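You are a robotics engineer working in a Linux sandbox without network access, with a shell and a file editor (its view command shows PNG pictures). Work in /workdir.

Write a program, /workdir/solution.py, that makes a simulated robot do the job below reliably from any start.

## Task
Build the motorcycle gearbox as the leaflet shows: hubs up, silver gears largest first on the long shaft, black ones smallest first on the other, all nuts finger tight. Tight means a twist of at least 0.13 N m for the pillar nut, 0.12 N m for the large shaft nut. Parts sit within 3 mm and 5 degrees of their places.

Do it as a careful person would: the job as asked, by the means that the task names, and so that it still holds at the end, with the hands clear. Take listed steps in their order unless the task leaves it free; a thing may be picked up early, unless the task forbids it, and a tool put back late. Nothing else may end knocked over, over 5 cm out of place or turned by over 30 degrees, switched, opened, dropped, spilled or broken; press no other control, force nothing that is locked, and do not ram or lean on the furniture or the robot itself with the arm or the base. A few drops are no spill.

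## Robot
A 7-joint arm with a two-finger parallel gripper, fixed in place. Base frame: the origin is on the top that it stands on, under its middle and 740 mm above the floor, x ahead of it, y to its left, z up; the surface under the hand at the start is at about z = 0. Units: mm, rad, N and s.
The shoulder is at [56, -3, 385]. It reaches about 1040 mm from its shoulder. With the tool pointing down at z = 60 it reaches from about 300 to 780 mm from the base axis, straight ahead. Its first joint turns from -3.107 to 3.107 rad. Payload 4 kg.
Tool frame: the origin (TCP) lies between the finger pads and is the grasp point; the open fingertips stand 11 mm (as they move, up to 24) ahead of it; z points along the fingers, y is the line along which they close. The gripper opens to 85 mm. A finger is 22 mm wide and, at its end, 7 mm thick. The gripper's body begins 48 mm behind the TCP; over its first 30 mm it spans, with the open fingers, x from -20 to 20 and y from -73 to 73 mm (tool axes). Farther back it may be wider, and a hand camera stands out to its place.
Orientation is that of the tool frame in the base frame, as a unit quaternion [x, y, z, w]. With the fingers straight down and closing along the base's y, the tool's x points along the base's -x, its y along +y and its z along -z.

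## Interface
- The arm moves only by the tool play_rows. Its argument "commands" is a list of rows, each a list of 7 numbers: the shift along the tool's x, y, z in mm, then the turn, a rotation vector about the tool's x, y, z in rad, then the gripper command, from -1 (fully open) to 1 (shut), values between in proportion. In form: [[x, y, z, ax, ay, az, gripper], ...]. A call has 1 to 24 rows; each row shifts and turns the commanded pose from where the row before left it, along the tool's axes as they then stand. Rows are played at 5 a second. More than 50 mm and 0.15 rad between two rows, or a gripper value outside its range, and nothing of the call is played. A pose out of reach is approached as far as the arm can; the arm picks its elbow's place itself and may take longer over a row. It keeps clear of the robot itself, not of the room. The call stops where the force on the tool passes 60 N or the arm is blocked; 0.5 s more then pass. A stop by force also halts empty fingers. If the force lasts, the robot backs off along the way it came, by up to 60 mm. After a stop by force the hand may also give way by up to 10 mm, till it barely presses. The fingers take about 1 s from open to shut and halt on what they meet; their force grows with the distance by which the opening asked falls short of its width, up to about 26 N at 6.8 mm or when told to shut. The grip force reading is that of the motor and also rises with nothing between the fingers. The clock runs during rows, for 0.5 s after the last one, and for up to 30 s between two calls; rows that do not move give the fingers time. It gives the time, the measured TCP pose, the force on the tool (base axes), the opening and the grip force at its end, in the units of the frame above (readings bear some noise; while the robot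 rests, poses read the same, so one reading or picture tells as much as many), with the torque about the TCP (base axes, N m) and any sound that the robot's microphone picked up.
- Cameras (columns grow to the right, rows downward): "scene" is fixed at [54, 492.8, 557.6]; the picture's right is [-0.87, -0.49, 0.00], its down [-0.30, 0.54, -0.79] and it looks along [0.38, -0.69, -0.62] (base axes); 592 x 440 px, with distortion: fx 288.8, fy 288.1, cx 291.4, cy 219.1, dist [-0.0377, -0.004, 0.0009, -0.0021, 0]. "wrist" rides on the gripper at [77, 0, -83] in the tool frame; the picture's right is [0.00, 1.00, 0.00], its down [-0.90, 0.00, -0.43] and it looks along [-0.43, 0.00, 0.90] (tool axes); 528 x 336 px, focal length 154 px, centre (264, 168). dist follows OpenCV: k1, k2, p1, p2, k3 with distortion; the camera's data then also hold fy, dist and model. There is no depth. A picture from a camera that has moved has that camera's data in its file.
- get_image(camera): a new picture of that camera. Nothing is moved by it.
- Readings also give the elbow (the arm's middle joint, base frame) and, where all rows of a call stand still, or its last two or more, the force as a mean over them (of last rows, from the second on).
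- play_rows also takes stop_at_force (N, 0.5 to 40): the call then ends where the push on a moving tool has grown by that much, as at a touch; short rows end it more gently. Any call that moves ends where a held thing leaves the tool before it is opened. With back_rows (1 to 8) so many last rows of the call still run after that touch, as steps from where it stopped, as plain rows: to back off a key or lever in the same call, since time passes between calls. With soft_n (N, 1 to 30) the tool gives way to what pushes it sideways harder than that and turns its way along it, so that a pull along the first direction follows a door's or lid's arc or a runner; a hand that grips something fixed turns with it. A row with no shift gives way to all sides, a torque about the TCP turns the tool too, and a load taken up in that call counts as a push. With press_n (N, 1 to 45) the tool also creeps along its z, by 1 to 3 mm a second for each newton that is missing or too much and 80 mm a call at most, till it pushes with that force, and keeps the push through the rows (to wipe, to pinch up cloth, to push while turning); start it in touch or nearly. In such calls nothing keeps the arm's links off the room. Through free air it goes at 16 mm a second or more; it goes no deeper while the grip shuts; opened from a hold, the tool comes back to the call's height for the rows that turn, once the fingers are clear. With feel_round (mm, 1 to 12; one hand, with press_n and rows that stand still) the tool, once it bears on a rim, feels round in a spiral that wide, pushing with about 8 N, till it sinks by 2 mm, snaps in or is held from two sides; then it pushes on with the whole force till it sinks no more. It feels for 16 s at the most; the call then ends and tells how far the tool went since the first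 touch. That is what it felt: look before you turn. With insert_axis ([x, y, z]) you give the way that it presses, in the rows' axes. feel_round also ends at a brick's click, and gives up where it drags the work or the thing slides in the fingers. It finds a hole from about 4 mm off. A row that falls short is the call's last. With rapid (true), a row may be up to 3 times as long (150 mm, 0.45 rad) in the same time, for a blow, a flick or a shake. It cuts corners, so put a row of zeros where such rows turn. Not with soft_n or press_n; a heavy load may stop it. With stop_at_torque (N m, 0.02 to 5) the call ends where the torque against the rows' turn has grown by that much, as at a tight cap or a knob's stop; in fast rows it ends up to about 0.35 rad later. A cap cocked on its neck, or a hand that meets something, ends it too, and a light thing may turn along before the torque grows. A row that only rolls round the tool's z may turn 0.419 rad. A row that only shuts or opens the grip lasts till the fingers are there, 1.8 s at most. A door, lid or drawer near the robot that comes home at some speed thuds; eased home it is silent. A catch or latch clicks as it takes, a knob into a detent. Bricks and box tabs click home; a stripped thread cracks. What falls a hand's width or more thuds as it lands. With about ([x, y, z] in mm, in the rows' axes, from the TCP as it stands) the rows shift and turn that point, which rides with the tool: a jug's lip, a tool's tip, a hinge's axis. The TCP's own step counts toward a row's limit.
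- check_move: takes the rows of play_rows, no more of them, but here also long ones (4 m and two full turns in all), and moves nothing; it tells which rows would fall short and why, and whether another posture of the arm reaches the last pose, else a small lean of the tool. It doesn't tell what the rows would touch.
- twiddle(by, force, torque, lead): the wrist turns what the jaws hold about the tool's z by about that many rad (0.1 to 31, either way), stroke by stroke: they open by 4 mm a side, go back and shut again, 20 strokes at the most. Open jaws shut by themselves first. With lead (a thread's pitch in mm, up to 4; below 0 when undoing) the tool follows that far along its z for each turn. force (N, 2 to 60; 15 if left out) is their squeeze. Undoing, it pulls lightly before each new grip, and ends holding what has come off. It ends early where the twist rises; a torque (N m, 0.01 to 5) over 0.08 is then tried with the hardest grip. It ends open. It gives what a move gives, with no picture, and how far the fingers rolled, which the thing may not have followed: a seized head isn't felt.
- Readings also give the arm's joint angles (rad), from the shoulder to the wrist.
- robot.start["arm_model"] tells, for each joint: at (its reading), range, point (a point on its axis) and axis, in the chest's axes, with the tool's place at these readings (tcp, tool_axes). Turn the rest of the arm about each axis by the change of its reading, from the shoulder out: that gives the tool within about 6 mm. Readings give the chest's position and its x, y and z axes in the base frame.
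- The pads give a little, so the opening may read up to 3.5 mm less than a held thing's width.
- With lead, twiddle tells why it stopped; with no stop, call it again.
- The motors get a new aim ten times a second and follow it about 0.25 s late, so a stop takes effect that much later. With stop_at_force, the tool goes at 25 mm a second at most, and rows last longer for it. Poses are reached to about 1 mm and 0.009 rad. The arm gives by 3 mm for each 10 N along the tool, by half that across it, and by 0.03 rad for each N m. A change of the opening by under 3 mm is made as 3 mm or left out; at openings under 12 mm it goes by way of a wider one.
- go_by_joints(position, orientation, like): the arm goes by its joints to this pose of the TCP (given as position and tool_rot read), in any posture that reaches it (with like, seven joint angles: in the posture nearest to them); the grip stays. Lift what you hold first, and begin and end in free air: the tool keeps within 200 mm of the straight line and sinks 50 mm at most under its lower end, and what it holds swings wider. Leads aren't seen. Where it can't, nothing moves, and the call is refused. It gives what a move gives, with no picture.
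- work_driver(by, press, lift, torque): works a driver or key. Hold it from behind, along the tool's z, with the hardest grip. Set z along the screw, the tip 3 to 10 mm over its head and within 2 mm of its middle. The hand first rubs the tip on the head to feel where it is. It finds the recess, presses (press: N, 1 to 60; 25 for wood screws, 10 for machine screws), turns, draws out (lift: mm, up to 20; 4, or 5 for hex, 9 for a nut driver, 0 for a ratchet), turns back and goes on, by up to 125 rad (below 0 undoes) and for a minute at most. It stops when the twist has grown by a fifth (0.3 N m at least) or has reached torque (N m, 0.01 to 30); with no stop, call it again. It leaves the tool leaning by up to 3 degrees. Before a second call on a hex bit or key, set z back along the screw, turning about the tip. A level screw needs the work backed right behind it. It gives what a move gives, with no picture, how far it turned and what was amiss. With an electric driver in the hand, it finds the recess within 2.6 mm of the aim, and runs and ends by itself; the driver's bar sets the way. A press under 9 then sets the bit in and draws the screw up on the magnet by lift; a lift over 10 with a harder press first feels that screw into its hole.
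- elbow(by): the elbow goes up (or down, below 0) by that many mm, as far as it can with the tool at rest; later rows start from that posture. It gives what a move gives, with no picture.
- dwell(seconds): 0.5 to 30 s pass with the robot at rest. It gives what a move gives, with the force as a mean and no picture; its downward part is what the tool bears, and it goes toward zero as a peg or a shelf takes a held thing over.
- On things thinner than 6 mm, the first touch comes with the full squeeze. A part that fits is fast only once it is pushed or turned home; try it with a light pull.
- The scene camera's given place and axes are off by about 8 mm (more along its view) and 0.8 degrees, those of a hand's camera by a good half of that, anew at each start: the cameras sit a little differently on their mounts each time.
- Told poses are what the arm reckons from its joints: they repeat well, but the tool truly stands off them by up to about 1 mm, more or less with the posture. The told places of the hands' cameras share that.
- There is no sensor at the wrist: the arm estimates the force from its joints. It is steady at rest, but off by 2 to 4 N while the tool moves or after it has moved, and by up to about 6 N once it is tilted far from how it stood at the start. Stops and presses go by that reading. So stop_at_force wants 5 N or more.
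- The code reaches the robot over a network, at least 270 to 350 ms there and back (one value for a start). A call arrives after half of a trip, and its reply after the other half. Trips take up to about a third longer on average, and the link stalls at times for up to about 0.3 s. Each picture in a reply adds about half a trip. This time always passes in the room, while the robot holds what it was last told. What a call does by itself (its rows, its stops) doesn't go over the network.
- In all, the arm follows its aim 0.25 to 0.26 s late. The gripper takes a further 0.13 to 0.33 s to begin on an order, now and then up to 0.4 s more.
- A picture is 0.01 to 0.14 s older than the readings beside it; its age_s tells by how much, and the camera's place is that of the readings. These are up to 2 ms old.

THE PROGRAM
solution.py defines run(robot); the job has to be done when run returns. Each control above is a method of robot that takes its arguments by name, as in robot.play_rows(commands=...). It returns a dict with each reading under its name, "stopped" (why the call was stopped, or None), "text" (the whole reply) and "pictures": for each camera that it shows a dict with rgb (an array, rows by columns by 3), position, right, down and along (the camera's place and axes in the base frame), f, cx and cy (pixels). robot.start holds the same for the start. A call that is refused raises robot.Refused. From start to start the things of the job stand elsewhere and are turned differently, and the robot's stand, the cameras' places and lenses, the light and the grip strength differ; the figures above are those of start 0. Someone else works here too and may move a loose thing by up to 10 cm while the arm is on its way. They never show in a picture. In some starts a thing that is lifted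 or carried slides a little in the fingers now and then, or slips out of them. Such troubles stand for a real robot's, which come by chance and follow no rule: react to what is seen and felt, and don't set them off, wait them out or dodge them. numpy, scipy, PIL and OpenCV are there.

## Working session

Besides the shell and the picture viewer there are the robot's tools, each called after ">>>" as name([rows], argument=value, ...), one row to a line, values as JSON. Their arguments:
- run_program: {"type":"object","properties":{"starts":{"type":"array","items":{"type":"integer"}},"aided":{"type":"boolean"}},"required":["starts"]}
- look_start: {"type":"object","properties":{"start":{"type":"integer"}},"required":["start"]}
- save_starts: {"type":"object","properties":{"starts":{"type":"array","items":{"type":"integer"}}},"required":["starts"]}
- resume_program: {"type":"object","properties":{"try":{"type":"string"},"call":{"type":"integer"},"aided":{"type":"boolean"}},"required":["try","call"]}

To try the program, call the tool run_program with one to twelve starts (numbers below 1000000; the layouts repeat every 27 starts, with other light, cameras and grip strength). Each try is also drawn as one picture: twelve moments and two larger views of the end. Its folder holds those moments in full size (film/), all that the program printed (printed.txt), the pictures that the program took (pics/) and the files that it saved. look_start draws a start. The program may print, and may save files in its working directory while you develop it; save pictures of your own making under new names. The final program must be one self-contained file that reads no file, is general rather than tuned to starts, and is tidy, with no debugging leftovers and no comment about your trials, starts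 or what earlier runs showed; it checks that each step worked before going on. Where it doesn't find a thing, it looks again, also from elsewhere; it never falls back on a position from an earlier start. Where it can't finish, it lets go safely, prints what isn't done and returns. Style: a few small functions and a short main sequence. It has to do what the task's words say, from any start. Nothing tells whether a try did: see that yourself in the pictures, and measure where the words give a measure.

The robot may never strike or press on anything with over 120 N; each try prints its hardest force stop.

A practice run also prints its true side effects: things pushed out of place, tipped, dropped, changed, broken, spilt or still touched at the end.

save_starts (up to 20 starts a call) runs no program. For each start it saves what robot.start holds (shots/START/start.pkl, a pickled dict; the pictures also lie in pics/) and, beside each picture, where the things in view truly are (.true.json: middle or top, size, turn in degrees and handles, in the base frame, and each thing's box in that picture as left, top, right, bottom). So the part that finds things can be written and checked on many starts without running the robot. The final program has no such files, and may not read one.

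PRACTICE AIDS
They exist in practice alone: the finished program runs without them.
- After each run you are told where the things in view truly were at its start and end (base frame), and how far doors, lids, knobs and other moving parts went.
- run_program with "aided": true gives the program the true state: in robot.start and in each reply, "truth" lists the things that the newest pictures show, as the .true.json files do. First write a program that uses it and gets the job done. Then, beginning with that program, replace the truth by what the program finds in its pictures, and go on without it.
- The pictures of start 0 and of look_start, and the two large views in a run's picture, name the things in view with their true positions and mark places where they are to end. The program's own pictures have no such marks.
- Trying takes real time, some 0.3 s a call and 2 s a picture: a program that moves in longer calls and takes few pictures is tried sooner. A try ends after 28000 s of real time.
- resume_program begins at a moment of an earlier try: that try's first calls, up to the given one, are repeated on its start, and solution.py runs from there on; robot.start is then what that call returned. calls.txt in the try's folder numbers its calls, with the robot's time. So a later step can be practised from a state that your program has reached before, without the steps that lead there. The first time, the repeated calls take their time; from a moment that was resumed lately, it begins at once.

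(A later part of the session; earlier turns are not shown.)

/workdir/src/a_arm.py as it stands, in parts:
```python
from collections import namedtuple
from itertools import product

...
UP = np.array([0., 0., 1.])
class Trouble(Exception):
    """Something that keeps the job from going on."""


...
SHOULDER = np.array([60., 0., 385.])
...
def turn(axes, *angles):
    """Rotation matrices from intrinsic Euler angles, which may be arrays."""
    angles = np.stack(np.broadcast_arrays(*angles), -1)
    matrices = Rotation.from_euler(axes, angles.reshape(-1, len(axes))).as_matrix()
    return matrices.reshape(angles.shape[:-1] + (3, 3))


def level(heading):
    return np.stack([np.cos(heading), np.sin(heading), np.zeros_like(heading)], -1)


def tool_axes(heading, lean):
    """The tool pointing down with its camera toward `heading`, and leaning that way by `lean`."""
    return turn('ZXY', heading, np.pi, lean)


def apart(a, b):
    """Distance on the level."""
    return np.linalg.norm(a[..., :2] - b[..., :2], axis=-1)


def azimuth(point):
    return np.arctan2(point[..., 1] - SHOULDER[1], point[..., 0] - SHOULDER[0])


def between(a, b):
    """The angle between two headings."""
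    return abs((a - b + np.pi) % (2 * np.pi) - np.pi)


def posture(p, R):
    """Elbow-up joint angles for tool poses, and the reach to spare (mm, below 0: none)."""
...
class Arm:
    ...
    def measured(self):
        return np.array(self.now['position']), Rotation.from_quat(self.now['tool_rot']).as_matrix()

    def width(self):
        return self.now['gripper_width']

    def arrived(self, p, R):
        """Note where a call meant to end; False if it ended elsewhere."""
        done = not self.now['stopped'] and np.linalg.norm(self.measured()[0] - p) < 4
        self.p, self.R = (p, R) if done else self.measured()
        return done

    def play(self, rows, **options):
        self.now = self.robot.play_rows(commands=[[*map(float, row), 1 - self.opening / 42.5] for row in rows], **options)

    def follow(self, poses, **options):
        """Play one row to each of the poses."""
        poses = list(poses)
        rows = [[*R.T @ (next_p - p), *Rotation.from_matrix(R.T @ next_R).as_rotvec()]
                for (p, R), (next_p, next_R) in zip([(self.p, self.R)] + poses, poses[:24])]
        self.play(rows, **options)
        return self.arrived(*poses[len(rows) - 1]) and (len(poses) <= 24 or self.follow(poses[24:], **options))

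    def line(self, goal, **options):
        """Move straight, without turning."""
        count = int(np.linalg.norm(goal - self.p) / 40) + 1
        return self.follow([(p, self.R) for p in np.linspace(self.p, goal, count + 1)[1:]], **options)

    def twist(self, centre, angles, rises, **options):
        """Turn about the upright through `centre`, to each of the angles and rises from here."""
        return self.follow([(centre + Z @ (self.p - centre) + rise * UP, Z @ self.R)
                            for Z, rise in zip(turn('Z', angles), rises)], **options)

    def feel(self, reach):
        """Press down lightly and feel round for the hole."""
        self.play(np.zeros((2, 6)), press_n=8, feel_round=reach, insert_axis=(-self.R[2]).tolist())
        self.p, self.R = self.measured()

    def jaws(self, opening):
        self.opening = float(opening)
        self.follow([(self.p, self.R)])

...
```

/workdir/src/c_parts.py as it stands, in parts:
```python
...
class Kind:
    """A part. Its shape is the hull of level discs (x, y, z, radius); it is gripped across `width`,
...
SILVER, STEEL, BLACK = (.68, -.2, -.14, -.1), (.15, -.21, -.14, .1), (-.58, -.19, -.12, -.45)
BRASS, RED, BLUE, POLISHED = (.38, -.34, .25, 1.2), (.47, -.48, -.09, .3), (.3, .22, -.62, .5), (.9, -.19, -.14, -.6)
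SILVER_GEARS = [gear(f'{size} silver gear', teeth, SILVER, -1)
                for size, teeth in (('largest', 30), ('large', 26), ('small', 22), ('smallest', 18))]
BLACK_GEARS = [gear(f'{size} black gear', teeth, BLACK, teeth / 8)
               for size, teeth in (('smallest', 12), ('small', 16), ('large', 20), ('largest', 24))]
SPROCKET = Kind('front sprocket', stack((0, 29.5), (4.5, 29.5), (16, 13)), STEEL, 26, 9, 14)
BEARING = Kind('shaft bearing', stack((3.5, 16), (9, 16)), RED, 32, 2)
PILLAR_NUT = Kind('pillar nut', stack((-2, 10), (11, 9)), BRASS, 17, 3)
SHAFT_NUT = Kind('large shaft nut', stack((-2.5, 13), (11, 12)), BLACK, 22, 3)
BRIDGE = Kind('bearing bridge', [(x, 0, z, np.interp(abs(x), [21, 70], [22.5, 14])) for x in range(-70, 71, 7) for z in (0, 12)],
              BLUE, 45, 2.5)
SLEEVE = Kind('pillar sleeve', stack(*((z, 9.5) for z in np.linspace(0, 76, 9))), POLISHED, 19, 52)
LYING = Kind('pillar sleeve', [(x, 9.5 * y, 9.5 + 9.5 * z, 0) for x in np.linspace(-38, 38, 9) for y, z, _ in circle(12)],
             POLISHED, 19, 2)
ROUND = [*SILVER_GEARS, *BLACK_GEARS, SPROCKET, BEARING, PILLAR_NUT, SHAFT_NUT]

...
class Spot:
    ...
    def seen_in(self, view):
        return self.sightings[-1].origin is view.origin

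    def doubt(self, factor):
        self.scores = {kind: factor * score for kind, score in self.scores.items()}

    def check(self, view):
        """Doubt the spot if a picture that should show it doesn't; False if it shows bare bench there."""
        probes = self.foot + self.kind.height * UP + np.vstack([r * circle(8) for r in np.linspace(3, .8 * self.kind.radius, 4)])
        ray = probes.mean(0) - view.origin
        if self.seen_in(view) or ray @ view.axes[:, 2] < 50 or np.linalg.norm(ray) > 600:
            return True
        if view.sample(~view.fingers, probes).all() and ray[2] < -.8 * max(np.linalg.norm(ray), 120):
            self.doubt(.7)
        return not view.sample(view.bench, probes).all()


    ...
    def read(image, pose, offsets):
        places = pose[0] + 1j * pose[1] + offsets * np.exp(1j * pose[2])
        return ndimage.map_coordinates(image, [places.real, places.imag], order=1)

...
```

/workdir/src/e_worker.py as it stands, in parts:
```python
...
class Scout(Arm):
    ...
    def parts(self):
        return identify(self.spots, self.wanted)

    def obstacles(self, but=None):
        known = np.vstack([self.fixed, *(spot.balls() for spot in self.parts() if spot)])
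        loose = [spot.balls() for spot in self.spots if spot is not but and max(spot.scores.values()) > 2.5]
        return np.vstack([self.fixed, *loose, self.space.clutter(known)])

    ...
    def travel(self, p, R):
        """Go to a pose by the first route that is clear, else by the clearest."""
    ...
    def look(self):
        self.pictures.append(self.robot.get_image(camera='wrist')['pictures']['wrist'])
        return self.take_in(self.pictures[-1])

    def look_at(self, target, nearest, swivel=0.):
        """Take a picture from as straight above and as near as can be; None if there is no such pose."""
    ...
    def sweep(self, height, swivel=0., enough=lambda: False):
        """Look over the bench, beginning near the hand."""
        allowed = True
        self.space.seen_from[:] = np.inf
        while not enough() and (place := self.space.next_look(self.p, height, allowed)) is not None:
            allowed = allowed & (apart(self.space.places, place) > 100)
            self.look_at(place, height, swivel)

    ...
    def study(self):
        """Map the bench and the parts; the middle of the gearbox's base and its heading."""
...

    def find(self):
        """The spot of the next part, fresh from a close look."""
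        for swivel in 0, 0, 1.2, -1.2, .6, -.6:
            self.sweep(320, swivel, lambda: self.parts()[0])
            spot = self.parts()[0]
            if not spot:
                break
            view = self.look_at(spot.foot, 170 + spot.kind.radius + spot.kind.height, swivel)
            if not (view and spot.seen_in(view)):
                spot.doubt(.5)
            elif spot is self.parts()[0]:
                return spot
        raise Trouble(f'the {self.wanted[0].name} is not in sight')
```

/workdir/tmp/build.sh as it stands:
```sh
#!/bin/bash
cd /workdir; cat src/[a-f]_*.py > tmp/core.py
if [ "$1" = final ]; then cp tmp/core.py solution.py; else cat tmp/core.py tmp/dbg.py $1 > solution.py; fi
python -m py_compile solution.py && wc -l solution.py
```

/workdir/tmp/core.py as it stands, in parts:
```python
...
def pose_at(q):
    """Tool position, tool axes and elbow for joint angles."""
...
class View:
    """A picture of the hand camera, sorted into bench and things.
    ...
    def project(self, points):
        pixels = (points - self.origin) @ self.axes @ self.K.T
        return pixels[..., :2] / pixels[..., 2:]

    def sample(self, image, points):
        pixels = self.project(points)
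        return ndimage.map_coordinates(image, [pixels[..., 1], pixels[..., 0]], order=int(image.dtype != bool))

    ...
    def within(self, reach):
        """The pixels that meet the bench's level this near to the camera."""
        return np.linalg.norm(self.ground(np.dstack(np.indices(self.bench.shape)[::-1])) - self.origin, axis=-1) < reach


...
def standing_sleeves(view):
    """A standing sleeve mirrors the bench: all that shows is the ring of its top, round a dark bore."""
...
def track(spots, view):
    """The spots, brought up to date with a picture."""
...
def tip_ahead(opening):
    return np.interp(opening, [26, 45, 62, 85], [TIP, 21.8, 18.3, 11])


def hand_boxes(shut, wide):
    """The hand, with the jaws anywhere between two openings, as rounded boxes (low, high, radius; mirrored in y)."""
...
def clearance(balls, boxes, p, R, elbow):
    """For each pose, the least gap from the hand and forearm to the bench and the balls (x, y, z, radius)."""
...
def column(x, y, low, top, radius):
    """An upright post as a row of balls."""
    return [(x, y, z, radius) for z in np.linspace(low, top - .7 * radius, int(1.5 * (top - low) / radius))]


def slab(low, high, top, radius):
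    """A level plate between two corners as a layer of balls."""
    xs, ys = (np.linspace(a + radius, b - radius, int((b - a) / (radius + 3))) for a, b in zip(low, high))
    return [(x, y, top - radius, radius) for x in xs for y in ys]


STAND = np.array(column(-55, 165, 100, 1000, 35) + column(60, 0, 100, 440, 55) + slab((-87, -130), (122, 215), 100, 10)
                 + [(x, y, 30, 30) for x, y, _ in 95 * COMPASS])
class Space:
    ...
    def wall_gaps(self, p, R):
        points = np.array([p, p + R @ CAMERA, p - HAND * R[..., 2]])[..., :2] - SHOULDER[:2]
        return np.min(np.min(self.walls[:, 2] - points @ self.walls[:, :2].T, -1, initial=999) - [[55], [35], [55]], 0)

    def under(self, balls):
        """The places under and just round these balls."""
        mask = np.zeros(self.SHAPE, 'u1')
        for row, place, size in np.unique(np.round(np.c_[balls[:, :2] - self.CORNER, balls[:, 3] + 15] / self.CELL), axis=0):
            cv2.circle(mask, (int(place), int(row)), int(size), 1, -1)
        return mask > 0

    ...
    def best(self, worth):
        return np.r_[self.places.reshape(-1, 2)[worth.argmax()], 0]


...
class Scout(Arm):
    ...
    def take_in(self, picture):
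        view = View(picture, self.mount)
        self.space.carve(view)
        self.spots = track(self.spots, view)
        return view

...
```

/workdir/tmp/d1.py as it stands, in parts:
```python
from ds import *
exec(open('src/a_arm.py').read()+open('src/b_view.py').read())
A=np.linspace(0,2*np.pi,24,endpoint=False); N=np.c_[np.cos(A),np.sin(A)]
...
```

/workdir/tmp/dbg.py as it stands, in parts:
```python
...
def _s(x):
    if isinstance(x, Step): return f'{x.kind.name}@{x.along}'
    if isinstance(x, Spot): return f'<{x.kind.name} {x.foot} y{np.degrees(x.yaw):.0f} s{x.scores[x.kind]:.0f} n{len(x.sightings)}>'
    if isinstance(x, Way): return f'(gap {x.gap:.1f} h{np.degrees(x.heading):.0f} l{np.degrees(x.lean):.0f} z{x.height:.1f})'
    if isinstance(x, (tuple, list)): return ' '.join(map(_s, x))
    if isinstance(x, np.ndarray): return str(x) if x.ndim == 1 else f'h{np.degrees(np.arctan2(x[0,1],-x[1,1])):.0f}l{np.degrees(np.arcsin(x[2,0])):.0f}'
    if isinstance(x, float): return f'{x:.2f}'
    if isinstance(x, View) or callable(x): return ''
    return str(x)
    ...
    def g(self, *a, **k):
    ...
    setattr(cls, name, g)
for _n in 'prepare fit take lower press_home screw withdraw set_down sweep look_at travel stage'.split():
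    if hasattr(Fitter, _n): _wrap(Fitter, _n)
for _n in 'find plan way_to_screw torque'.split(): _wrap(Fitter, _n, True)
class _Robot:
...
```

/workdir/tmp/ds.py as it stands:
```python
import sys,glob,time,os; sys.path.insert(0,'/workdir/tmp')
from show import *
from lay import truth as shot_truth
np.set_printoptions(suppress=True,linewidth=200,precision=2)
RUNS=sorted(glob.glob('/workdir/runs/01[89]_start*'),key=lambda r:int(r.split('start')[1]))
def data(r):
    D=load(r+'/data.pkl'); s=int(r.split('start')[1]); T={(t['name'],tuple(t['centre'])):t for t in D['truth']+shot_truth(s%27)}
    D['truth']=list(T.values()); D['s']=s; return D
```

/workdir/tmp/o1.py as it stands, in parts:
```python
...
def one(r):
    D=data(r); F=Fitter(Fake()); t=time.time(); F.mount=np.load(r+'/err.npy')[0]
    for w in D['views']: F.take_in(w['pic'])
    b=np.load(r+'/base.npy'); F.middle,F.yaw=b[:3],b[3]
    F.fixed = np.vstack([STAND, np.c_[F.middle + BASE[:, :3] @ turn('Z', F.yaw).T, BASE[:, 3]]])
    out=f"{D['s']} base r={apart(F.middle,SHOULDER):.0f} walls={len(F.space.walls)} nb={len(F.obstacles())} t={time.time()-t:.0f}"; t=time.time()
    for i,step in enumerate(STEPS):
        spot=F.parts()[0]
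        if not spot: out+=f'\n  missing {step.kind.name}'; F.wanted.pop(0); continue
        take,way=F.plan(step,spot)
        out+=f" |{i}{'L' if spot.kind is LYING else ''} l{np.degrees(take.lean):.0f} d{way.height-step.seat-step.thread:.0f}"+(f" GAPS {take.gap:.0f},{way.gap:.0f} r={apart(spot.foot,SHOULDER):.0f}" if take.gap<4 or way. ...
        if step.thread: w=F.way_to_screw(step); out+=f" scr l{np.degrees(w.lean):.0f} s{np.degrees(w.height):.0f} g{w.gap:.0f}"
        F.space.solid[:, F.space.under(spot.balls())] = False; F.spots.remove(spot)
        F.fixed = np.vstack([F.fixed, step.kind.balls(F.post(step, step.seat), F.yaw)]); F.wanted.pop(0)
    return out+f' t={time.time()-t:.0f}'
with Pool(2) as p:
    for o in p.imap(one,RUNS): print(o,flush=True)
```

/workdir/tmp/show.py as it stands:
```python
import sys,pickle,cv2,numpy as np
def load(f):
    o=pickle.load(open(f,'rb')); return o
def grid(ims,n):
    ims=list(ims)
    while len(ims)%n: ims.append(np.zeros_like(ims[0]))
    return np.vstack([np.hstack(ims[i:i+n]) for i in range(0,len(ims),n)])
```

```bash
cd /workdir; f=runs/021_start138/log.txt; grep -E "TROUBLE|plan ->|END|refused" $f | cut -c1-150; tail -n 42 $f | grep -v -E "look_at|travel|sweep" | cut -c1-200; grep -E "no longer" -B3 -A7 runs/021_start135/log.txt | grep -E "take|find" | cut -c1-150
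```

```text
     refused go_by_joints it found no way there; nothing moved
     refused go_by_joints it found no way there; nothing moved
     refused go_by_joints it found no way there; nothing moved
  plan -> (gap 32.5 h24 l45 z0.0) (gap 2.3 h630 l45 z23.0)
  plan -> (gap 22.6 h67 l0 z0.0) (gap 2.5 h375 l0 z41.0)
  plan -> (gap 46.7 h18 l8 z0.0) (gap 2.3 h390 l8 z59.0)
  plan -> (gap 34.9 h51 l0 z0.0) (gap 5.7 h360 l0 z41.0)
  plan -> (gap 47.8 h399 l0 z0.0) (gap 3.7 h405 l0 z62.0)
   TROUBLE the fingers missed the small silver gear
  plan -> (gap 47.8 h388 l0 z0.0) (gap 3.7 h405 l0 z62.0)
  plan -> (gap 15.3 h171 l0 z0.0) (gap 6.5 h375 l0 z59.0)
  plan -> (gap 19.5 h387 l0 z0.0) (gap 6.5 h405 l0 z77.0)
  plan -> (gap 22.0 h32 l-15 z0.0) (gap 7.5 h375 l-15 z77.0)
  plan -> (gap 17.0 h105 l0 z0.0) (gap 5.0 h390 l0 z20.0)
     refused go_by_joints it found no way there; nothing moved
     refused go_by_joints it found no way there; nothing moved
  plan -> (gap 13.3 h150 l0 z0.0) (gap 5.0 h390 l0 z20.0)
    refused go_by_joints it found no way there; nothing moved
    refused go_by_joints it found no way there; nothing moved
    refused go_by_joints it found no way there; nothing moved
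  plan -> (gap -1.8 h91 l0 z0.0) (gap 11.8 h360 l0 z96.0)
  plan -> (gap 9.5 h200 l-15 z0.0) (gap 3.9 h405 l-15 z110.0)
   TROUBLE the shaft bearing is no longer where it was
  plan -> (gap 39.0 h37 l0 z0.0) (gap 3.8 h405 l0 z110.0)
   TROUBLE the shaft bearing is no longer where it was
  plan -> (gap 10.5 h202 l-15 z0.0) (gap 3.9 h405 l-15 z110.0)
  plan -> (gap 39.0 h390 l0 z0.0) (gap 3.8 h405 l0 z110.0)
  plan -> (gap 14.1 h77 l0 z0.0) (gap 5.0 h405 l0 z115.0)
   TROUBLE the pillar nut is no longer where it was
  plan -> (gap 14.5 h78 l0 z0.0) (gap 5.0 h405 l0 z115.0)
   TROUBLE the pillar nut is no longer where it was
     refused go_by_joints it found no way there; nothing moved
  plan -> (gap 40.0 h38 l0 z0.0) (gap 5.0 h405 l0 z115.0)
   refused play_rows row 1 steps farther than a row can; nothing moved
 END cpu 82.415188555
   torque -> -0.05
   . 386 1r  p=[369.1 249.5 138.2] F=[-0.5 -0.1  1.7] Mz=-0.03 w=28.8 q3=0.8 
   torque -> -0.03
   . 387 23r  p=[369.1 249.6 138.3] F=[-2.   1.6  0.9] Mz=-0.13 w=28.8 q3=0.0 
   . 388 1r  p=[369.5 249.9 138.3] F=[-1.3  0.8  1. ] Mz=-0.09 w=18.9 q3=0.0 
   . 389 23r {'stop_at_torque': 0.3} p=[369.7 250.3 137.9] F=[-1.4  3.6  1. ] Mz=-0.07 w=17.2 q3=0.9 
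   torque -> -0.07
   . 390 1r  p=[369.6 249.  138.6] F=[-1.5  1.1 -0.2] Mz=-0.03 w=29.2 q3=0.9 
   torque -> -0.03
   . 391 23r  p=[369.1 250.1 135. ] F=[-1.1  2.7  0.5] Mz=-0.04 w=29.2 q3=0.0 
   . 392 1r  p=[369.1 250.2 135.9] F=[-1.8  2.3  3.7] Mz=-0.1 w=17.2 q3=0.0 
   . 393 23r {'stop_at_torque': 0.3} p=[370.4 249.4 135.4] F=[1.6 0.  2.7] Mz=-0.08 w=16.8 q3=0.8 
   torque -> -0.08
   . 394 1r  p=[368.8 249.8 135.1] F=[-0.6  1.3  0.9] Mz=-0.05 w=29.2 q3=0.8 
   torque -> -0.05
   . 395 23r  p=[369.1 250.3 135.5] F=[-0.8  0.5  1.7] Mz=-0.05 w=29.2 q3=0.0 
   . 396 1r  p=[369.1 250.5 135.3] F=[-0.6  0.8  1.9] Mz=-0.04 w=16.8 q3=0.0 
   . 397 23r {'stop_at_torque': 0.3} p=[370.5 249.2 135.1] F=[1.  0.2 0.2] Mz=-0.09 w=16.8 q3=0.9 
   torque -> -0.09
   . 398 1r  p=[368.7 250.2 135.8] F=[-0.8  0.2  0.9] Mz=-0.11 w=29.2 q3=0.9 
   torque -> -0.11
   . 399 23r  p=[369.7 250.1 136.2] F=[-1.8  1.8  1.3] Mz=-0.08 w=29.2 q3=0.0 
   . 400 1r  p=[369.1 250.4 136.1] F=[-2.1  2.2  1.7] Mz=-0.05 w=17.2 q3=0.0 
   . 401 23r {'stop_at_torque': 0.3} p=[370.5 249.1 135.8] F=[ 2.9 -0.3  1.8] Mz=-0.07 w=16.8 q3=0.9 
   torque -> -0.07
   . 402 1r  p=[369.  250.3 136.4] F=[-1.4  0.4  0.6] Mz=-0.11 w=29.2 q3=0.9 
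   torque -> -0.11
   . 403 23r  p=[369.6 249.9 136.5] F=[-2.4  1.2  0.4] Mz=-0.04 w=29.2 q3=0.0 
   . 404 1r  p=[369.6 250.1 136.7] F=[-2.6  1.6  0.1] Mz=-0.01 w=16.8 q3=0.0 
   . 405 23r {'stop_at_torque': 0.3} p=[370.3 249.6 136.2] F=[ 2.5  1.3 -0.4] Mz=-0.04 w=16.8 q3=0.9 
   torque -> -0.04
   . 406 1r  p=[369.3 250.5 137.2] F=[-1.1  1.9  0.1] Mz=-0.12 w=29.2 q3=0.9 
   torque -> -0.12
   . 407 23r  p=[369.9 250.  137.5] F=[-0.8  0.8  0.1] Mz=-0.03 w=29.2 q3=0.1 
   . 408 1r  p=[369.1 250.4 137.4] F=[-0.7  0.6  0. ] Mz=-0.12 w=16.8 q3=0.1 
   . 409 23r {'stop_at_torque': 0.3} p=[370.4 249.8 137. ] F=[0.1 2.4 0.7] Mz=-0.18 w=16.8 q3=0.8 stopped in row 22: the torque grew by the amount asked; the commanded pose is now the measured one
   torque -> -0.18
   . 410 1r  p=[370.4 249.8 136.9] F=[-0.7  2.1  0.4] Mz=-0.04 w=29.2 q3=0.8 
   torque -> -0.04
   refused play_rows row 1 steps farther than a row can; nothing moved
 . 411 3r  p=[370.5 249.6 217.6] F=[-0.2  1.4 -1.4] Mz=-0.11 w=29.2 q3=1.0 
 END cpu 82.415188555
  take <shaft bearing [ 604.8 -125.1    0. ] y75 s180 n22> (gap 13.8 h360 l0 z0.0) [call 243 t=568 pic 46]
  find -> <shaft bearing [602.5   2.4   0. ] y-67 s334 n25>
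  take <shaft bearing [602.5   2.4   0. ] y-67 s334 n25> (gap 10.3 h263 l-8 z0.0) [call 251 t=585 pic 48]
  take <pillar nut [ 627.4 -443.1    0. ] y-70 s164 n15> (gap 8.4 h-40 l0 z0.0) [call 308 t=722 pic 57]
  take <pillar nut [217.  320.8   0. ] y-67 s72 n7> (gap 14.6 h-37 l0 z0.0) [call 346 t=822 pic 62]
  take <pillar nut [217.2 321.9   0. ] y-74 s35 n3> (gap 12.0 h-29 l0 z0.0) [call 424 t=1048 pic 84]
```

```bash
cd /workdir; grep -h -E "torque|stroke|turn" runs/017_start122/log.txt runs/016_start*/log.txt | cut -c1-260 | tail -22; f=runs/021_start138/log.txt; grep -E "23r|way_to_screw" $f | cut -c1-125 | head -14; grep -A6 press_home $f | grep "stop_at_force': 15" | cut -c1-130; tail -5 runs/021_start138/calls.txt | cut -c1-300; ls runs/021_start138
```

```text
   way_to_screw -> (gap 2.5 h135 l0 z3.1)
   . 365 23r {'stop_at_torque': 0.3} p=[369.8 249.8 134.8] F=[ 0.1  0.4 -0.4] Mz=0.0 w=19.6 q3=0.8 
   . 367 23r  p=[369.5 249.5 135.4] F=[-1.9  0.6  1. ] Mz=-0.06 w=28.8 q3=-0.0 
   . 369 23r {'stop_at_torque': 0.3} p=[370.3 249.5 135.2] F=[1.7 1.6 0. ] Mz=-0.04 w=19.6 q3=0.8 
   . 371 23r  p=[369.4 249.5 136.2] F=[-1.3  2.   1.4] Mz=0.0 w=28.8 q3=0.0 
   . 373 23r {'stop_at_torque': 0.3} p=[369.8 249.7 136. ] F=[1.3 3.7 0.6] Mz=-0.03 w=19.6 q3=0.8 
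   . 375 23r  p=[369.3 249.6 136.7] F=[-1.6  0.4  1.3] Mz=-0.06 w=28.8 q3=0.0 
   . 377 23r {'stop_at_torque': 0.3} p=[370.1 249.6 136.7] F=[3.2 0.3 0.8] Mz=0.0 w=19.1 q3=0.8 
   . 379 23r  p=[369.2 249.4 137.4] F=[-1.   2.1  0.7] Mz=-0.04 w=29.2 q3=0.0 
   . 381 23r {'stop_at_torque': 0.3} p=[369.6 249.9 137. ] F=[1.6 2.3 0.7] Mz=0.03 w=19.1 q3=0.8 
   . 383 23r  p=[369.2 249.9 138. ] F=[-1.2  3.   0.2] Mz=-0.02 w=29.2 q3=0.0 
   . 385 23r {'stop_at_torque': 0.3} p=[370.3 249.6 138.2] F=[1.8 1.8 1. ] Mz=-0.05 w=19.1 q3=0.8 
   . 387 23r  p=[369.1 249.6 138.3] F=[-2.   1.6  0.9] Mz=-0.13 w=28.8 q3=0.0 
   . 389 23r {'stop_at_torque': 0.3} p=[369.7 250.3 137.9] F=[-1.4  3.6  1. ] Mz=-0.07 w=17.2 q3=0.9 
   . 60 1r {'stop_at_force': 15} p=[320.2 261.6  65.9] F=[-3.9  1.9  4.8] Mz=0.31 w=19.6 q3=0.2 stopped in row 1: the force on the
   . 107 1r {'stop_at_force': 15} p=[278.7 249.6  83. ] F=[-0.9  1.1  1.7] Mz=0.01 w=20.5 q3=0.0 stopped in row 1: the force on th
   . 137 1r {'stop_at_force': 15} p=[320.5 249.7 100.9] F=[-2.1  0.3  2.9] Mz=0.0 w=20.5 q3=0.0 stopped in row 1: the force on the
   . 157 1r {'stop_at_force': 15} p=[278.9 250.1 101. ] F=[-0.2  2.   3.1] Mz=0.02 w=19.6 q3=0.0 stopped in row 1: the force on th
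   . 173 1r {'stop_at_force': 15} p=[320.2 249.5 118.9] F=[-1.6  1.6  2. ] Mz=-0.04 w=19.6 q3=0.0 stopped in row 1: the force on t
   . 191 1r {'stop_at_force': 15} p=[278.4 249.8 121.1] F=[-0.6  2.8  4.4] Mz=0.02 w=15.6 q3=-0.0 stopped in row 1: the force on t
   . 208 1r {'stop_at_force': 15} p=[369.6 250.3 119.6] F=[-2.6 -0.7 13.3] Mz=-0.1 w=13.6 q3=0.0 
   . 237 1r {'stop_at_force': 15} p=[230.1 249.8 119.9] F=[-2.6  1.7  1.4] Mz=-0.02 w=13.6 q3=-0.0 stopped in row 1: the force on 
   . 255 1r {'stop_at_force': 15} p=[300.1 249.8 131.5] F=[-2.   2.2  1. ] Mz=0.0 w=23.9 q3=0.0 stopped in row 1: the force on the
   . 293 1r {'stop_at_force': 15} p=[320.1 249.3 134.3] F=[-1.8  2.1  3.9] Mz=0.11 w=23.7 q3=-0.0 stopped in row 1: the force on t
   . 309 1r {'stop_at_force': 15} p=[278.9 250.  132.6] F=[-2.9  0.9  2.9] Mz=-0.08 w=23.7 q3=-0.0 stopped in row 1: the force on 
407 1019.6 s play_rows
408 1021.3 s play_rows
409 1028.0 s play_rows
410 1029.4 s play_rows
411 1031.2 s play_rows
calls.txt
film
film.png
log.txt
pics
pics.pkl
printed.txt
solution.pygrep: runs/016_start*/log.txt: No such file or directory
```

```bash
cd /workdir; python - <<'E'
def sub(f,pairs):
    s=open(f).read()
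    for a,b in pairs:
        if isinstance(a,tuple): a=s[s.index(a[0]):s.index(a[1]) if a[1] else None]
        assert a in s,a
        s=s.replace(a,b)
    open(f,'w').write(s)
sub('src/a_arm.py',[('''    """Something that keeps the job from going on."""
''','''    """A setback that is worth another try."""


class Stuck(Exception):
    """The job can't go on."""
'''),
(("    def arrived(self","    def play(self"),'''    def arrived(self, p, R):
        """Note where a call meant to end; False if it ended elsewhere."""
        miss = np.inf if self.now['stopped'] else np.linalg.norm(self.measured()[0] - p)
        self.p, self.R = (p, R) if miss < 3 else self.measured()
        return miss < 6

'''),
(("    def twist(self","    def feel(self"),'''    def twist(self, centre, angle, **options):
        """Turn about the upright through `centre`; the angle really made."""
        p, R = self.p, self.R
        turns = turn('Z', np.linspace(0, angle, int(abs(angle) / .14) + 2)[1:])
        self.follow([(centre + Z @ (p - centre), Z @ R) for Z in turns], **options)
        return angle + Rotation.from_matrix(self.R @ (turns[-1] @ R).T).as_rotvec()[2]

'''),
("        self.opening = float(opening)\n","        self.opening = min(float(opening), 85.)\n")])
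sub('src/c_parts.py',[("            self.doubt(.7)\n","            self.doubt(1 - .3 * min(300 / np.linalg.norm(ray), 1) ** 2)\n"),
("ROUND = [*SILVER","ENDWAYS = Kind('pillar sleeve', LYING.discs, POLISHED, 76, 2)     # a lying sleeve, gripped by its ends\nROUND = [*SILVER")])
sub('src/e_worker.py',[("    def obstacles(self",'''    def candidates(self):
        """The spots taken for the next kind."""
        return [spot for kind, spot in zip(self.wanted, self.parts()) if spot and kind is self.wanted[0]]

    def obstacles(self'''),
(("    def find(self",None),'''    def find(self):
        """The spot of the next part, fresh from a close look."""
        for swivel in 0, 0, 1.2, -1.2, .6, -.6:
            self.sweep(320, swivel, self.candidates)
            spot = max(self.candidates(), key=lambda spot: (spot.kind.height, spot.scores[spot.kind]), default=None)
            if not spot:
                break
            view = self.look_at(spot.foot, 170 + spot.kind.radius + spot.kind.height, swivel)
            if not (view and spot.seen_in(view)):
                spot.doubt(.5)
            elif spot in self.candidates():
                return spot
        raise Trouble(f'the {self.wanted[0].name} is not in sight')
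''')])
E
cat > src/f_job.py <<'E'


# ---------------------------------------------------------------- the job

# A part goes on the post `along` the base's middle line. Its foot meets the post at the height `entry`
# and ends at `seat`; a nut is screwed for the last `thread` mm of the way.
Step = namedtuple('Step', 'kind along seat entry thread pitch', defaults=(0, 0))
LONG, SHORT, PILLARS = 21, -21, (70, -70)
STEPS = [*(step for silver, black, seat in zip(SILVER_GEARS, BLACK_GEARS, (23, 41, 59, 77))
           for step in (Step(silver, LONG, seat, 139), Step(black, SHORT, seat, 116))),
         *(Step(SLEEVE, along, 20, 122.5) for along in PILLARS),
         Step(BRIDGE, 0, 96, 122.5), Step(BEARING, LONG, 100, 139), Step(BEARING, SHORT, 100, 116),
         *(Step(PILLAR_NUT, along, 108, 122.5, 7, 1.25) for along in PILLARS),
         Step(SPROCKET, LONG, 109, 139), Step(SHAFT_NUT, LONG, 125, 139, 8, 1.5)]
BASE = np.array(slab((-117, -55), (117, 55), 6, 3) + slab((-97, -47), (97, 47), 22, 5)
                + column(LONG, 0, 20, 139, 7) + column(SHORT, 0, 20, 116, 7)
                + column(PILLARS[0], 0, 20, 122.5, 5) + column(PILLARS[1], 0, 20, 122.5, 5))
OVER = 165.     # a foot at this height passes over the posts
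TOUCH = 7       # N
TIGHT = .22     # N m: what the nuts need, and the error of the reading
LEANS = np.radians([0, 8, -8, 15, -15, 22, -22, 30, -30, 38, -38, 45, 52, 58])

# How the tool is to stand, the least room that leaves, and how far it takes the part (a height, or a stroke's angle).
Way = namedtuple('Way', 'worth gap heading lean extent', defaults=(0,))


def headings(kind, yaw):
    """The headings at which the jaws close on a part properly."""
    return yaw + np.radians({BRIDGE: [0, 180], LYING: [0, 180], ENDWAYS: [90, 270]}.get(kind, range(0, 360, 15)))


def grip_pose(kind, foot, heading, lean):
    """Where the tool grips a part: the lowest corner of the fingertips at the kind's floor, and near its axis."""
    R, edge = tool_axes(heading, lean), -7 * np.clip(lean / .26, -1, 1)
    point = foot + (kind.floor + (11 - abs(edge)) * abs(np.sin(lean))) * UP
    if kind is LYING:
        point = point - 12 * np.sign(lean) * level(heading)
    return point - R @ [edge, 0, tip_ahead(kind.width)], R


def held_as(kind, lean):
    """A gripped part's foot in the tool frame, and the lean at which the part is upright."""
    p, R = grip_pose(kind, np.zeros(3), 0., lean)
    if kind is LYING:
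        return ([38 * np.sign(lean), 0, 9.5] - p) @ R, lean - np.copysign(np.pi / 2, lean)
    return -p @ R, lean


class Planner(Scout):
    """Chooses how the tool stands for each part of the job."""

    def __init__(self, robot):
        super().__init__(robot, [step.kind for step in STEPS])
        self.middle = self.yaw = None

    def prepare(self):
        self.jaws(30)
        self.line(np.r_[self.p[:2], max(self.p[2], 340)])
        self.middle, self.yaw = self.study()
        self.fixed = np.vstack([STAND, np.c_[self.middle + BASE[:, :3] @ turn('Z', self.yaw).T, BASE[:, 3]]])

    def post(self, step, height):
        return self.middle + step.along * level(self.yaw) + height * UP

    def way_to_take(self, kind, foot, heading, lean, balls):
        p, R = grip_pose(kind, foot, heading, lean)
        stops = [p, p - 45 * R[:, 2], p - 90 * R[:, 2], p + 40 * UP, p + 80 * UP]
        gap = self.gaps(balls, hand_boxes(kind.width, kind.width + 12), stops, R).min()
        return Way(min(gap, 12) - between(heading, azimuth(foot)), gap, heading, lean)

    def way_to_fit(self, step, hold, heading, lean, balls):
        """The extent is the lowest height to which the hand can bring the part's foot."""
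        R, rest = tool_axes(heading, lean), step.seat + step.thread
        drops = np.array([0] if step.thread else [38, 30, 24, 18, 14, 10, 6, 3, 0])
        heights = np.r_[OVER, step.entry, rest + drops[drops <= max(step.entry - 14 - rest, 10)]]
        stops = [self.post(step, height) - R @ hold for height in heights]
        gaps = np.minimum.accumulate(self.gaps(balls, hand_boxes(step.kind.width + 3, step.kind.width + 10), stops, R))
        last = np.flatnonzero(gaps >= min(gaps[2], 2))[-1]
        worth = min(gaps[last], 6) - (heights[last] - rest) / 5 - between(heading, azimuth(stops[0]))
        return Way(worth, gaps[last], heading, lean, heights[last])

    def plan(self, step, spot):
        """The ways to take the part and to fit it, at one lean: with room, little lean and little drop."""
        balls, plans = self.obstacles(but=spot), []
        there, here = (balls[apart(balls, place) < 450] for place in (spot.foot, self.middle))
        for lean in LEANS[abs(LEANS) > .45] if spot.kind is LYING else LEANS:
            hold, upright = held_as(spot.kind, lean)
            cost = 2 * max(abs(lean), abs(upright))
            if not plans or max(plans)[0] < 2 - cost:
                take = max(self.way_to_take(spot.kind, spot.foot, h, lean, there) for h in headings(spot.kind, spot.yaw))
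                fit = max(self.way_to_fit(step, hold, h, upright, here) for h in headings(step.kind, self.yaw))
                drop = fit.extent - step.seat - step.thread
                plans.append((min(take.gap / 2 - .5, fit.gap, 2) - cost - drop / 20, take, fit))
        return max(plans)[1:]

    def plan_shift(self, spot):
        """How to grip an awkwardly placed part, and the pose that sets it down on a free place in easy reach."""
        balls = self.obstacles(but=spot)
        kind, take = max(((kind, self.way_to_take(kind, spot.foot, heading, lean, balls))
                          for kind in ((LYING, ENDWAYS) if spot.kind is LYING else (spot.kind,))
                          for heading, lean in product(headings(kind, spot.yaw), LEANS)),
                         key=lambda pair: min(pair[1].gap, 10) - abs(pair[1].lean))
        free = np.minimum(self.space.CELL * ndimage.distance_transform_edt(~self.space.under(balls)), self.space.inland - 40)
        place = self.space.best(np.minimum(free, 110) - abs(apart(self.space.places, SHOULDER) - 520) / 4)
        put = max(self.way_to_take(kind, place, heading, take.lean, balls) for heading in headings(SLEEVE, 0))
        if min(take.gap, put.gap) < -12:
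            raise Trouble(f'the {kind.name} is out of reach')
        return kind, take, grip_pose(kind, place, put.heading, put.lean)

    def way_to_screw(self, step):
        """The longest stroke, at the least lean, that the arm can make round the nut."""
        balls, boxes, ways = self.obstacles(), hand_boxes(step.kind.width + 3, step.kind.width + 12), []
        balls = balls[apart(balls, self.middle) < 450]
        for stroke, lean, heading in product(np.radians([180, 120, 60]), LEANS[:9], headings(step.kind, 0)):
            bound = 3 + stroke / 2 - 5 * abs(lean)
            if not ways or max(ways).worth < bound:
                p, R = map(np.array, zip(*(grip_pose(step.kind, self.post(step, step.seat), h, lean)
                                           for h in heading - np.linspace(0, stroke, 7))))
                q, spare = posture(p, R)
                if spare.min() > 0 and abs(np.diff(q, axis=0)).max() < 1:
                    gap = self.gaps(balls, boxes, np.vstack([p, p + 45 * UP]), np.vstack([R, R])).min()
                    ways.append(Way(bound + min(gap - 2, 0) + min(spare.min() / 40 - 1, 0), gap, heading, lean, stroke))
        if not ways:
            raise Stuck(f'the {step.kind.name} is out of reach')
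        return max(ways)


class Fitter(Planner):
    """Takes the parts and fits them."""
    taken_at = None

    def holds(self, kind):
        return -4 < self.width() - kind.width < 6

    def take(self, spot, kind, way):
        """Hover for a last look, grip the part and lift it."""
        foot, heading = spot.foot, way.heading
        self.jaws(kind.width + 12)
        p, R = grip_pose(kind, foot, heading, way.lean)
        self.travel(p - 90 * R[:, 2], R)
        self.look()
        if spot.family not in (ROUND, SLEEVE):
            heading = min(headings(kind, spot.yaw), key=lambda h: between(h, way.heading))
        if spot not in self.candidates() or apart(spot.foot, foot) > 10 or between(heading, way.heading) > .13:
            raise Trouble(f'the {kind.name} is no longer where it was')
        if self.way_to_take(kind, spot.foot, heading, way.lean, self.obstacles(but=spot)).gap < min(way.gap - 4, 0):
            raise Trouble(f'something is in the way of the {kind.name}')
        p, R = grip_pose(kind, spot.foot, heading, way.lean)
        self.follow([(p - back * R[:, 2], R) for back in (70, 40)])
        self.line(p, stop_at_force=TOUCH)
        if np.linalg.norm(self.p - p) > 3.5:
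            raise Trouble(f'the fingers met something on their way to the {kind.name}')
        self.jaws(0)
        if not self.holds(kind):
            raise Trouble(f'the fingers missed the {kind.name}')
        points = (spot.balls()[:, :3] - p) @ R
        self.load, self.taken_at = [(points.min(0), points.max(0), 0)], (self.p, self.R)
        self.space.solid[:, self.space.under(spot.balls())] = False
        self.spots.remove(spot)
        if not (self.line(self.p + 80 * UP) and self.holds(kind)):
            raise Trouble(f'the {kind.name} did not come up')

    def lower(self, step, hold, way):
        """Bring the held part over its post and down along it, feeling for the way."""
        def height():
            return (self.p + self.R @ hold)[2]
        R = tool_axes(way.heading, way.lean)
        self.travel(self.post(step, OVER) - R @ hold, R)
        goal = way.extent - 3 * (way.extent == step.seat + step.thread)
        for reach in 4, 7, 7, None:
            self.line(self.p + (goal - height()) * UP, stop_at_force=TOUCH)
            if not self.holds(step.kind):
                raise Trouble(f'the {step.kind.name} slipped from the fingers')
            if height() < way.extent + 2 or not reach:
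                break
            if height() > step.entry - 4 or not step.kind.teeth:
                self.feel(reach)
            else:  # tooth on tooth
                self.line(self.p - 2 * UP)
                for angle in .26, -.52, .26:
                    self.twist(self.post(step, 0), angle)
        if height() > step.entry - 4:
            raise Trouble(f'the {step.kind.name} does not go on')

    def press_home(self, step, way):
        """Straddle the post and press on the part just let go, to feel that it is on its seat."""
        kind = step.kind
        opening = 14 if kind is SLEEVE else 20 if kind.width < 30 else 24
        p, R = grip_pose(kind, self.post(step, step.seat + kind.height - kind.floor), way.heading, way.lean)
        if kind.width < opening + 4 or self.gaps(self.fixed, hand_boxes(opening, opening)[1:], [p], R)[0] < 1:
            return
        for force in 12, 25:
            self.line(np.r_[self.p[:2], max(self.p[2] + kind.height - kind.floor, p[2]) + 8])
            self.jaws(opening)
            self.line(np.r_[self.p[:2], p[2] - 10], stop_at_force=force)
            if self.p[2] < p[2] - 6:
                raise Trouble(f'the {kind.name} is not on its post')
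            if self.p[2] < p[2] + 3:
                return
        raise Stuck(f'the {kind.name} does not go down to its seat')

    def torque(self, centre):
        """The torque on the tool about the upright through `centre`."""
        return self.now['moment'][2] + np.cross(self.p - centre, self.now['force'])[2] / 1000

    def stroke(self, kind, centre, angle):
        """Grip the nut, turn it and let go: the angle made, and the torque that it bore at the end."""
        idle = self.torque(centre)
        self.jaws(0)
        if not self.holds(kind):
            raise Trouble(f'the {kind.name} is not on its post')
        made = self.twist(centre, -angle, stop_at_torque=.25)
        for _ in range(10 if self.now['stopped'] else 0):
            made += self.twist(centre, -.04)
            if self.torque(centre) - idle > TIGHT + .08:
                break
        borne = self.torque(centre)
        self.jaws(kind.width + 12)
        return -made, borne - self.torque(centre)

    def screw(self, step):
        """Turn the nut down its thread, stroke by stroke, until it is tight."""
        centre, way, turns = self.post(step, step.seat), self.way_to_screw(step), 0
        p, R = grip_pose(step.kind, centre, way.heading, way.lean)
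        self.persist(self.travel, p + 45 * UP, R)
        self.line(p, stop_at_force=TOUCH)
        for _ in range(int(2 * np.pi * (step.thread / step.pitch + 5) / way.extent)):
            angle, torque = self.stroke(step.kind, centre, way.extent)
            turns += angle / (2 * np.pi)
            if torque > TIGHT and turns > step.thread / step.pitch - 2:
                return
            self.follow((centre + Z @ (p - centre), Z @ R) for Z in turn('Z', np.linspace(-angle, 0, int(angle / .13) + 2)[1:]))
        raise Stuck(f'the {step.kind.name} does not get tight')

    def let_go(self):
        self.load = []
        self.jaws(max(self.width() + 10, 29))

    def set_down(self, p, R):
        self.travel(p + 80 * UP, R)
        self.line(p - 3 * UP, stop_at_force=TOUCH)
        self.let_go()

    def rise(self, height):
        if self.p[2] < height - 3:
            self.line(np.r_[self.p[:2], height])

    def withdraw(self):
        """Put back what the hand still holds, and rise clear of the work."""
        if self.load and self.width() > 10:
            self.rise(OVER + 70)
            self.set_down(*self.taken_at)
        if not self.opening:
            self.let_go()
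        self.rise(OVER + 30)

    def fit(self, step):
        spot = self.find()
        take, way = self.plan(step, spot)
        if min(take.gap, way.gap) < -12:
            kind, take, pose = self.plan_shift(spot)
            self.take(spot, kind, take)
            self.set_down(*pose)
            raise Trouble(f'there is no room to fit the {kind.name}')
        self.take(spot, spot.kind, take)
        self.lower(step, held_as(spot.kind, take.lean)[0], way)
        self.let_go()
        if step.thread:
            self.screw(step)
        else:
            self.press_home(step, way)
        self.fixed = np.vstack([self.fixed, step.kind.balls(self.post(step, step.seat), self.yaw)])
        self.wanted.pop(0)

    def persist(self, action, *arguments):
        """Do something, beginning anew from above after each setback."""
        for _ in range(8):
            try:
                self.withdraw()
                return action(*arguments)
            except Trouble as trouble:
                reason = str(trouble)
        raise Stuck(reason)


def run(robot):
    fitter = Fitter(robot)
    try:
        fitter.persist(fitter.prepare)
        for step in STEPS:
            fitter.persist(fitter.fit, step)
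        print('The gearbox is built.')
    except (Stuck, robot.Refused) as reason:
        print(f'Stopped: {reason}. Not done:', ', '.join(kind.name for kind in fitter.wanted))
    with suppress(Stuck, robot.Refused):
        fitter.persist(fitter.rise, 280)
E
sed -i 's/^from itertools import product/from contextlib import suppress\nfrom itertools import product/' src/a_arm.py
sed -i 's/x\.height:\.1f/x.extent:.1f/; s/set_down sweep look_at travel stage/set_down look_at travel/; s/find plan way_to_screw torque/find plan plan_shift way_to_screw torque stroke/; s/    if isinstance(x, Spot)/    if isinstance(x, Kind): return x.name\n    if isinstance(x, Spot)/' tmp/dbg.py
sed -i 's/way\.height/way.extent/; s/w\.height/w.extent/' tmp/o1.py
python - <<'E'
s=open('/workdir/tmp/o1.py').read()
s=s.replace("        if step.thread:","        if min(take.gap,way.gap)<-12:\n            try: k,t2,(p,R)=F.plan_shift(spot); out+=f' SHIFT {k.width} {t2.gap:.0f} l{np.degrees(t2.lean):.0f} to {p.round()}'\n            except Trouble as e: out+=str(e)\n        if step.thread:")
s=s.replace("p.imap(one,RUNS)","p.imap(one,[r for r in RUNS if r[-3:] in sys.argv[1:] or len(sys.argv)<2])")
open('/workdir/tmp/o1.py','w').write(s)
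E
tmp/build.sh; export OMP_NUM_THREADS=1; python tmp/o1.py 126 114 112 124
```

```text
1073 solution.py
112 base r=234 walls=9 nb=34148 t=10 |0 l-8 d38 |1 l-30 d38 |2 l-15 d18 |3 l-30 d18 |4 l-8 d0 |5 l-8 d0 |6 l-8 d0 |7 l8 d0 |8 l-8 d0 |9 l0 d0 |10 l8 d0 |11 l8 d10 |12 l0 d10 |13 l8 d0 scr l-15 s60 g3 |14 l-15 d0 scr l0 s180 g2 |15 l8 d0 |16 l-15 d0 scr l-8 s120 g3 t=24
114 base r=215 walls=10 nb=34278 t=9 |0 l-15 d38 |1 l-8 d14 |2 l-15 d18 |3 l-8 d0 |4 l-15 d0 |5 l-15 d0 |6 l-8 d0 |7 l-8 d0 |8 l-15 d0 |9 l0 d0 |10 l-15 d0 |11 l-8 d10 |12 l-8 d10 |13 l15 d0 scr l-15 s60 g3 |14 l0 d0 scr l0 s180 g2 |15 l8 d0 |16 l-15 d0 scr l-15 s60 g3 t=23
124 base r=528 walls=8 nb=30556 t=9 |0 l58 d0 |1 l0 d18 |2 l8 d18 |3 l-15 d0 |4 l0 d3 |5 l58 d0 |6 l0 d0 |7 l45 d0 |8 l22 d0 |9 l-30 d0 |10 l8 d0 |11 l0 d10 |12 l0 d10 |13 l0 d0 scr l0 s180 g2 |14 l0 d0 scr l0 s180 g2 |15 l0 d0 |16 l-22 d0 scr l0 s180 g2 t=38
126 base r=414 walls=5 nb=34744 t=9 |0 l0 d38 |1 l0 d18 |2 l-15 d18 |3 l0 d0 |4 l8 d0 |5 l0 d0 |6 l0 d0 |7 l0 d0 |8L l45 d0 GAPS -206,6 r=929the pillar sleeve is out of reach |9L l45 d0 GAPS -48,6 r=541the pillar sleeve is out of reach |10 l0 d0 |11 l-8 d10 |12 l0 d10 |13 l0 d0 scr l0 s180 g2 |14 l-15 d0 scr l0 s180 g2 |15 l-8 d0 |16 l0 d0 scr l0 s180 g2 t=35
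```

```bash
cd /workdir; cat > tmp/o2.py <<'E'
from ds import *
exec(open('tmp/core.py').read())
class Fake:
    start=dict(position=[300,0,380],tool_rot=[0,1,0,0])
r=[r for r in RUNS if r[-3:]=='126'][0]
D=data(r); F=Fitter(Fake()); F.mount=np.load(r+'/err.npy')[0]
for w in D['views']: F.take_in(w['pic'])
print([(t['centre']) for t in D['truth'] if 'sleeve' in t['name']])
for s in F.spots:
    if s.family in (SLEEVE,LYING) and s.scores[s.kind]>3: print(s.kind is LYING,s.foot,s.scores[s.kind],[(int(np.linalg.norm(o-s.foot)),int(g[s.kind][0])) for o,_,g in s.sightings])
spot=max([s for s in F.spots if s.family is LYING],key=lambda s:s.foot[0]*(s.scores[LYING]>10)); balls=F.obstacles(but=spot)
for h in headings(ENDWAYS,spot.yaw):
  for lean in np.radians([45,52,58,61]):
    p,R=grip_pose(ENDWAYS,spot.foot,h,lean); P=np.array([p, p - 45 * R[:, 2], p - 90 * R[:, 2], p + 40 * UP, p + 80 * UP]); R=np.array([R]*5)
    q,sp=posture(P,R); print(np.degrees([h,lean]),sp,F.space.wall_gaps(P,R),clearance(balls,hand_boxes(76,88),*pose_at(q)),q[0])
S=F.space; b=balls; im=np.zeros((*S.SHAPE,3),'u1'); im[S.inland>0]=(0,80,0); H=np.zeros(S.SHAPE); ij=((b[:,:2]-S.CORNER)/8).round().astype(int); np.maximum.at(H,(ij[:,0],ij[:,1]),b[:,2]+b[:,3]); im[H>0]=cv2.applyColorMap(np.clip(H,0,255).astype('u1'),cv2.COLORMAP_JET)[H>0]
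cv2.imwrite('tmp/a.png',cv2.resize(im[::-1,::-1],None,fx=4,fy=4,interpolation=0)[:650,100:850])
E
python tmp/o2.py
```

```text
[[925.0, 335.0, 9.0], [713.0, 88.0, 38.0]]
True [926.3  334.91   0.  ] 48.99489252293425 [(491, 13), (435, 13), (683, 13), (565, 10), (565, 13), (556, 12), (223, 13)]
True [ 552.76 -223.05    0.  ] 6.58927297054971 [(396, 11)]
True [ 462.55 -145.15    0.  ] 3.0882791975036676 [(517, 9)]
[41.75 45.  ] [-10.33  23.2   55.38  -3.44   1.3 ] [101.72 133.49 165.26 101.72 101.72] [-12.27   5.97  24.35  18.3   -5.3 ] [ 0.26  1.65  0.    0.28 -0.63  0.57  0.89]
[41.75 52.  ] [ 6.57 43.24 78.86 15.23 21.72] [103.48 138.88 174.29 103.48 103.48] [-12.19   2.36  20.78  14.34   9.61] [ 0.24  1.65  0.    0.39 -1.01  0.45  1.27]
[41.75 58.  ] [16.45 54.95 92.61 26.77 34.93] [104.91 143.01 180.94 104.91 104.91] [-14.77  -0.12  13.56  10.31  20.24] [ 0.23  1.64  0.    0.51 -1.49  0.42  1.77]
[41.75 61.  ] [19.69 58.78 97.08 30.88 39.92] [105.59 144.89 182.73 105.59 105.59] [-14.85  -5.1   10.67   8.3   25.57] [ 0.22  1.65  0.    0.55  1.44 -0.44 -1.17]
[221.75  45.  ] [-422.31 -449.07 -476.91 -417.91 -414.88] [-126.53 -158.3  -190.07 -126.53 -126.53] [ 7.57 15.23 26.1  14.44 18.01] [ 0.44  1.58  0.    0.28  0.23  2.03 -2.83]
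[221.75  52.  ] [-451.74 -481.76 -512.69 -446.46 -442.53] [-153.29 -188.7  -224.1  -153.29 -153.29] [ 6.19 11.88 17.91  5.93 10.77] [ 0.44  1.6   0.    0.28  0.26  2.13 -2.82]
[221.75  58.  ] [-475.01 -507.56 -540.88 -468.94 -464.17] [-173.28 -211.38 -249.48 -173.28 -173.28] [10.74 15.95 21.14  9.73 16.48] [ 0.45  1.62  0.    0.28  0.3   2.21 -2.81]
[221.75  61.  ] [-485.93 -519.65 -554.06 -479.43 -474.24] [-182.18 -221.47 -260.77 -182.18 -182.18] [12.52 17.82 25.27 12.72 25.56] [ 0.45  1.63  0.    0.28  0.31  2.25 -2.8 ]
```

View /workdir/tmp/a.png

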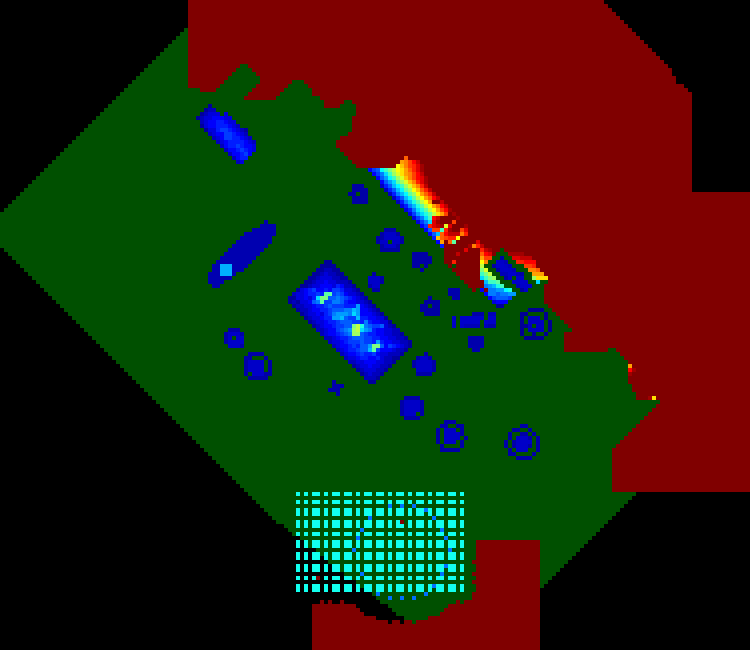

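```bash
cd /workdir; cat > tmp/o3.py <<'E'
from ds import *
exec(open('tmp/core.py').read())
r=[r for r in RUNS if r[-3:]=='126'][0]
D=data(r); m=np.load(r+'/err.npy')[0]; spots=[]; c=np.array([713,88,0.]); ims=[]
print([(t['name'],t['centre']) for t in D['truth'] if apart(np.array(t['centre']),c)<90])
for w in D['views']:
    v=View(w['pic'],m); spots=track(spots,v); d=np.linalg.norm(v.origin-c)
    if d<600 and v.sample(v.within(700),c[None]):
        g=[round(x[SLEEVE][0]) for x in standing_sleeves(v) if apart(x[SLEEVE][1],c)<12]
        print(int(d),g,[(s.kind.name[:14],s.foot[:2].round().tolist(),round(s.scores[s.kind],1)) for s in spots if apart(s.foot,c)<25])
        n=int(153*150/d); ims.append(cv2.resize(cv2.getRectSubPix(v.rgb,(n,n),tuple(map(float,v.project(c+38*UP)))),(130,130))[...,::-1].astype('u1'))
cv2.imwrite('tmp/a.png',grid(ims,10))
E
python tmp/o3.py
```

```text
[('pillar sleeve', [713.0, 88.0, 38.0])]
437 [] []
567 [] []
560 [] []
460 [] []
492 [] []
480 [10] []
361 [12] []
334 [] []
342 [] []
425 [] []
512 [] []
253 [12] [('pillar sleeve', [712.0, 88.0], np.float64(1.7))]
214 [] [('pillar sleeve', [712.0, 88.0], np.float64(1.7))]
183 [12] [('pillar sleeve', [712.0, 88.0], np.float64(1.2)), ('shaft bearing', [714.0, 85.0], np.float64(4.0))]
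321 [] [('pillar sleeve', [712.0, 88.0], np.float64(1.2)), ('shaft bearing', [714.0, 85.0], np.float64(4.0))]
```

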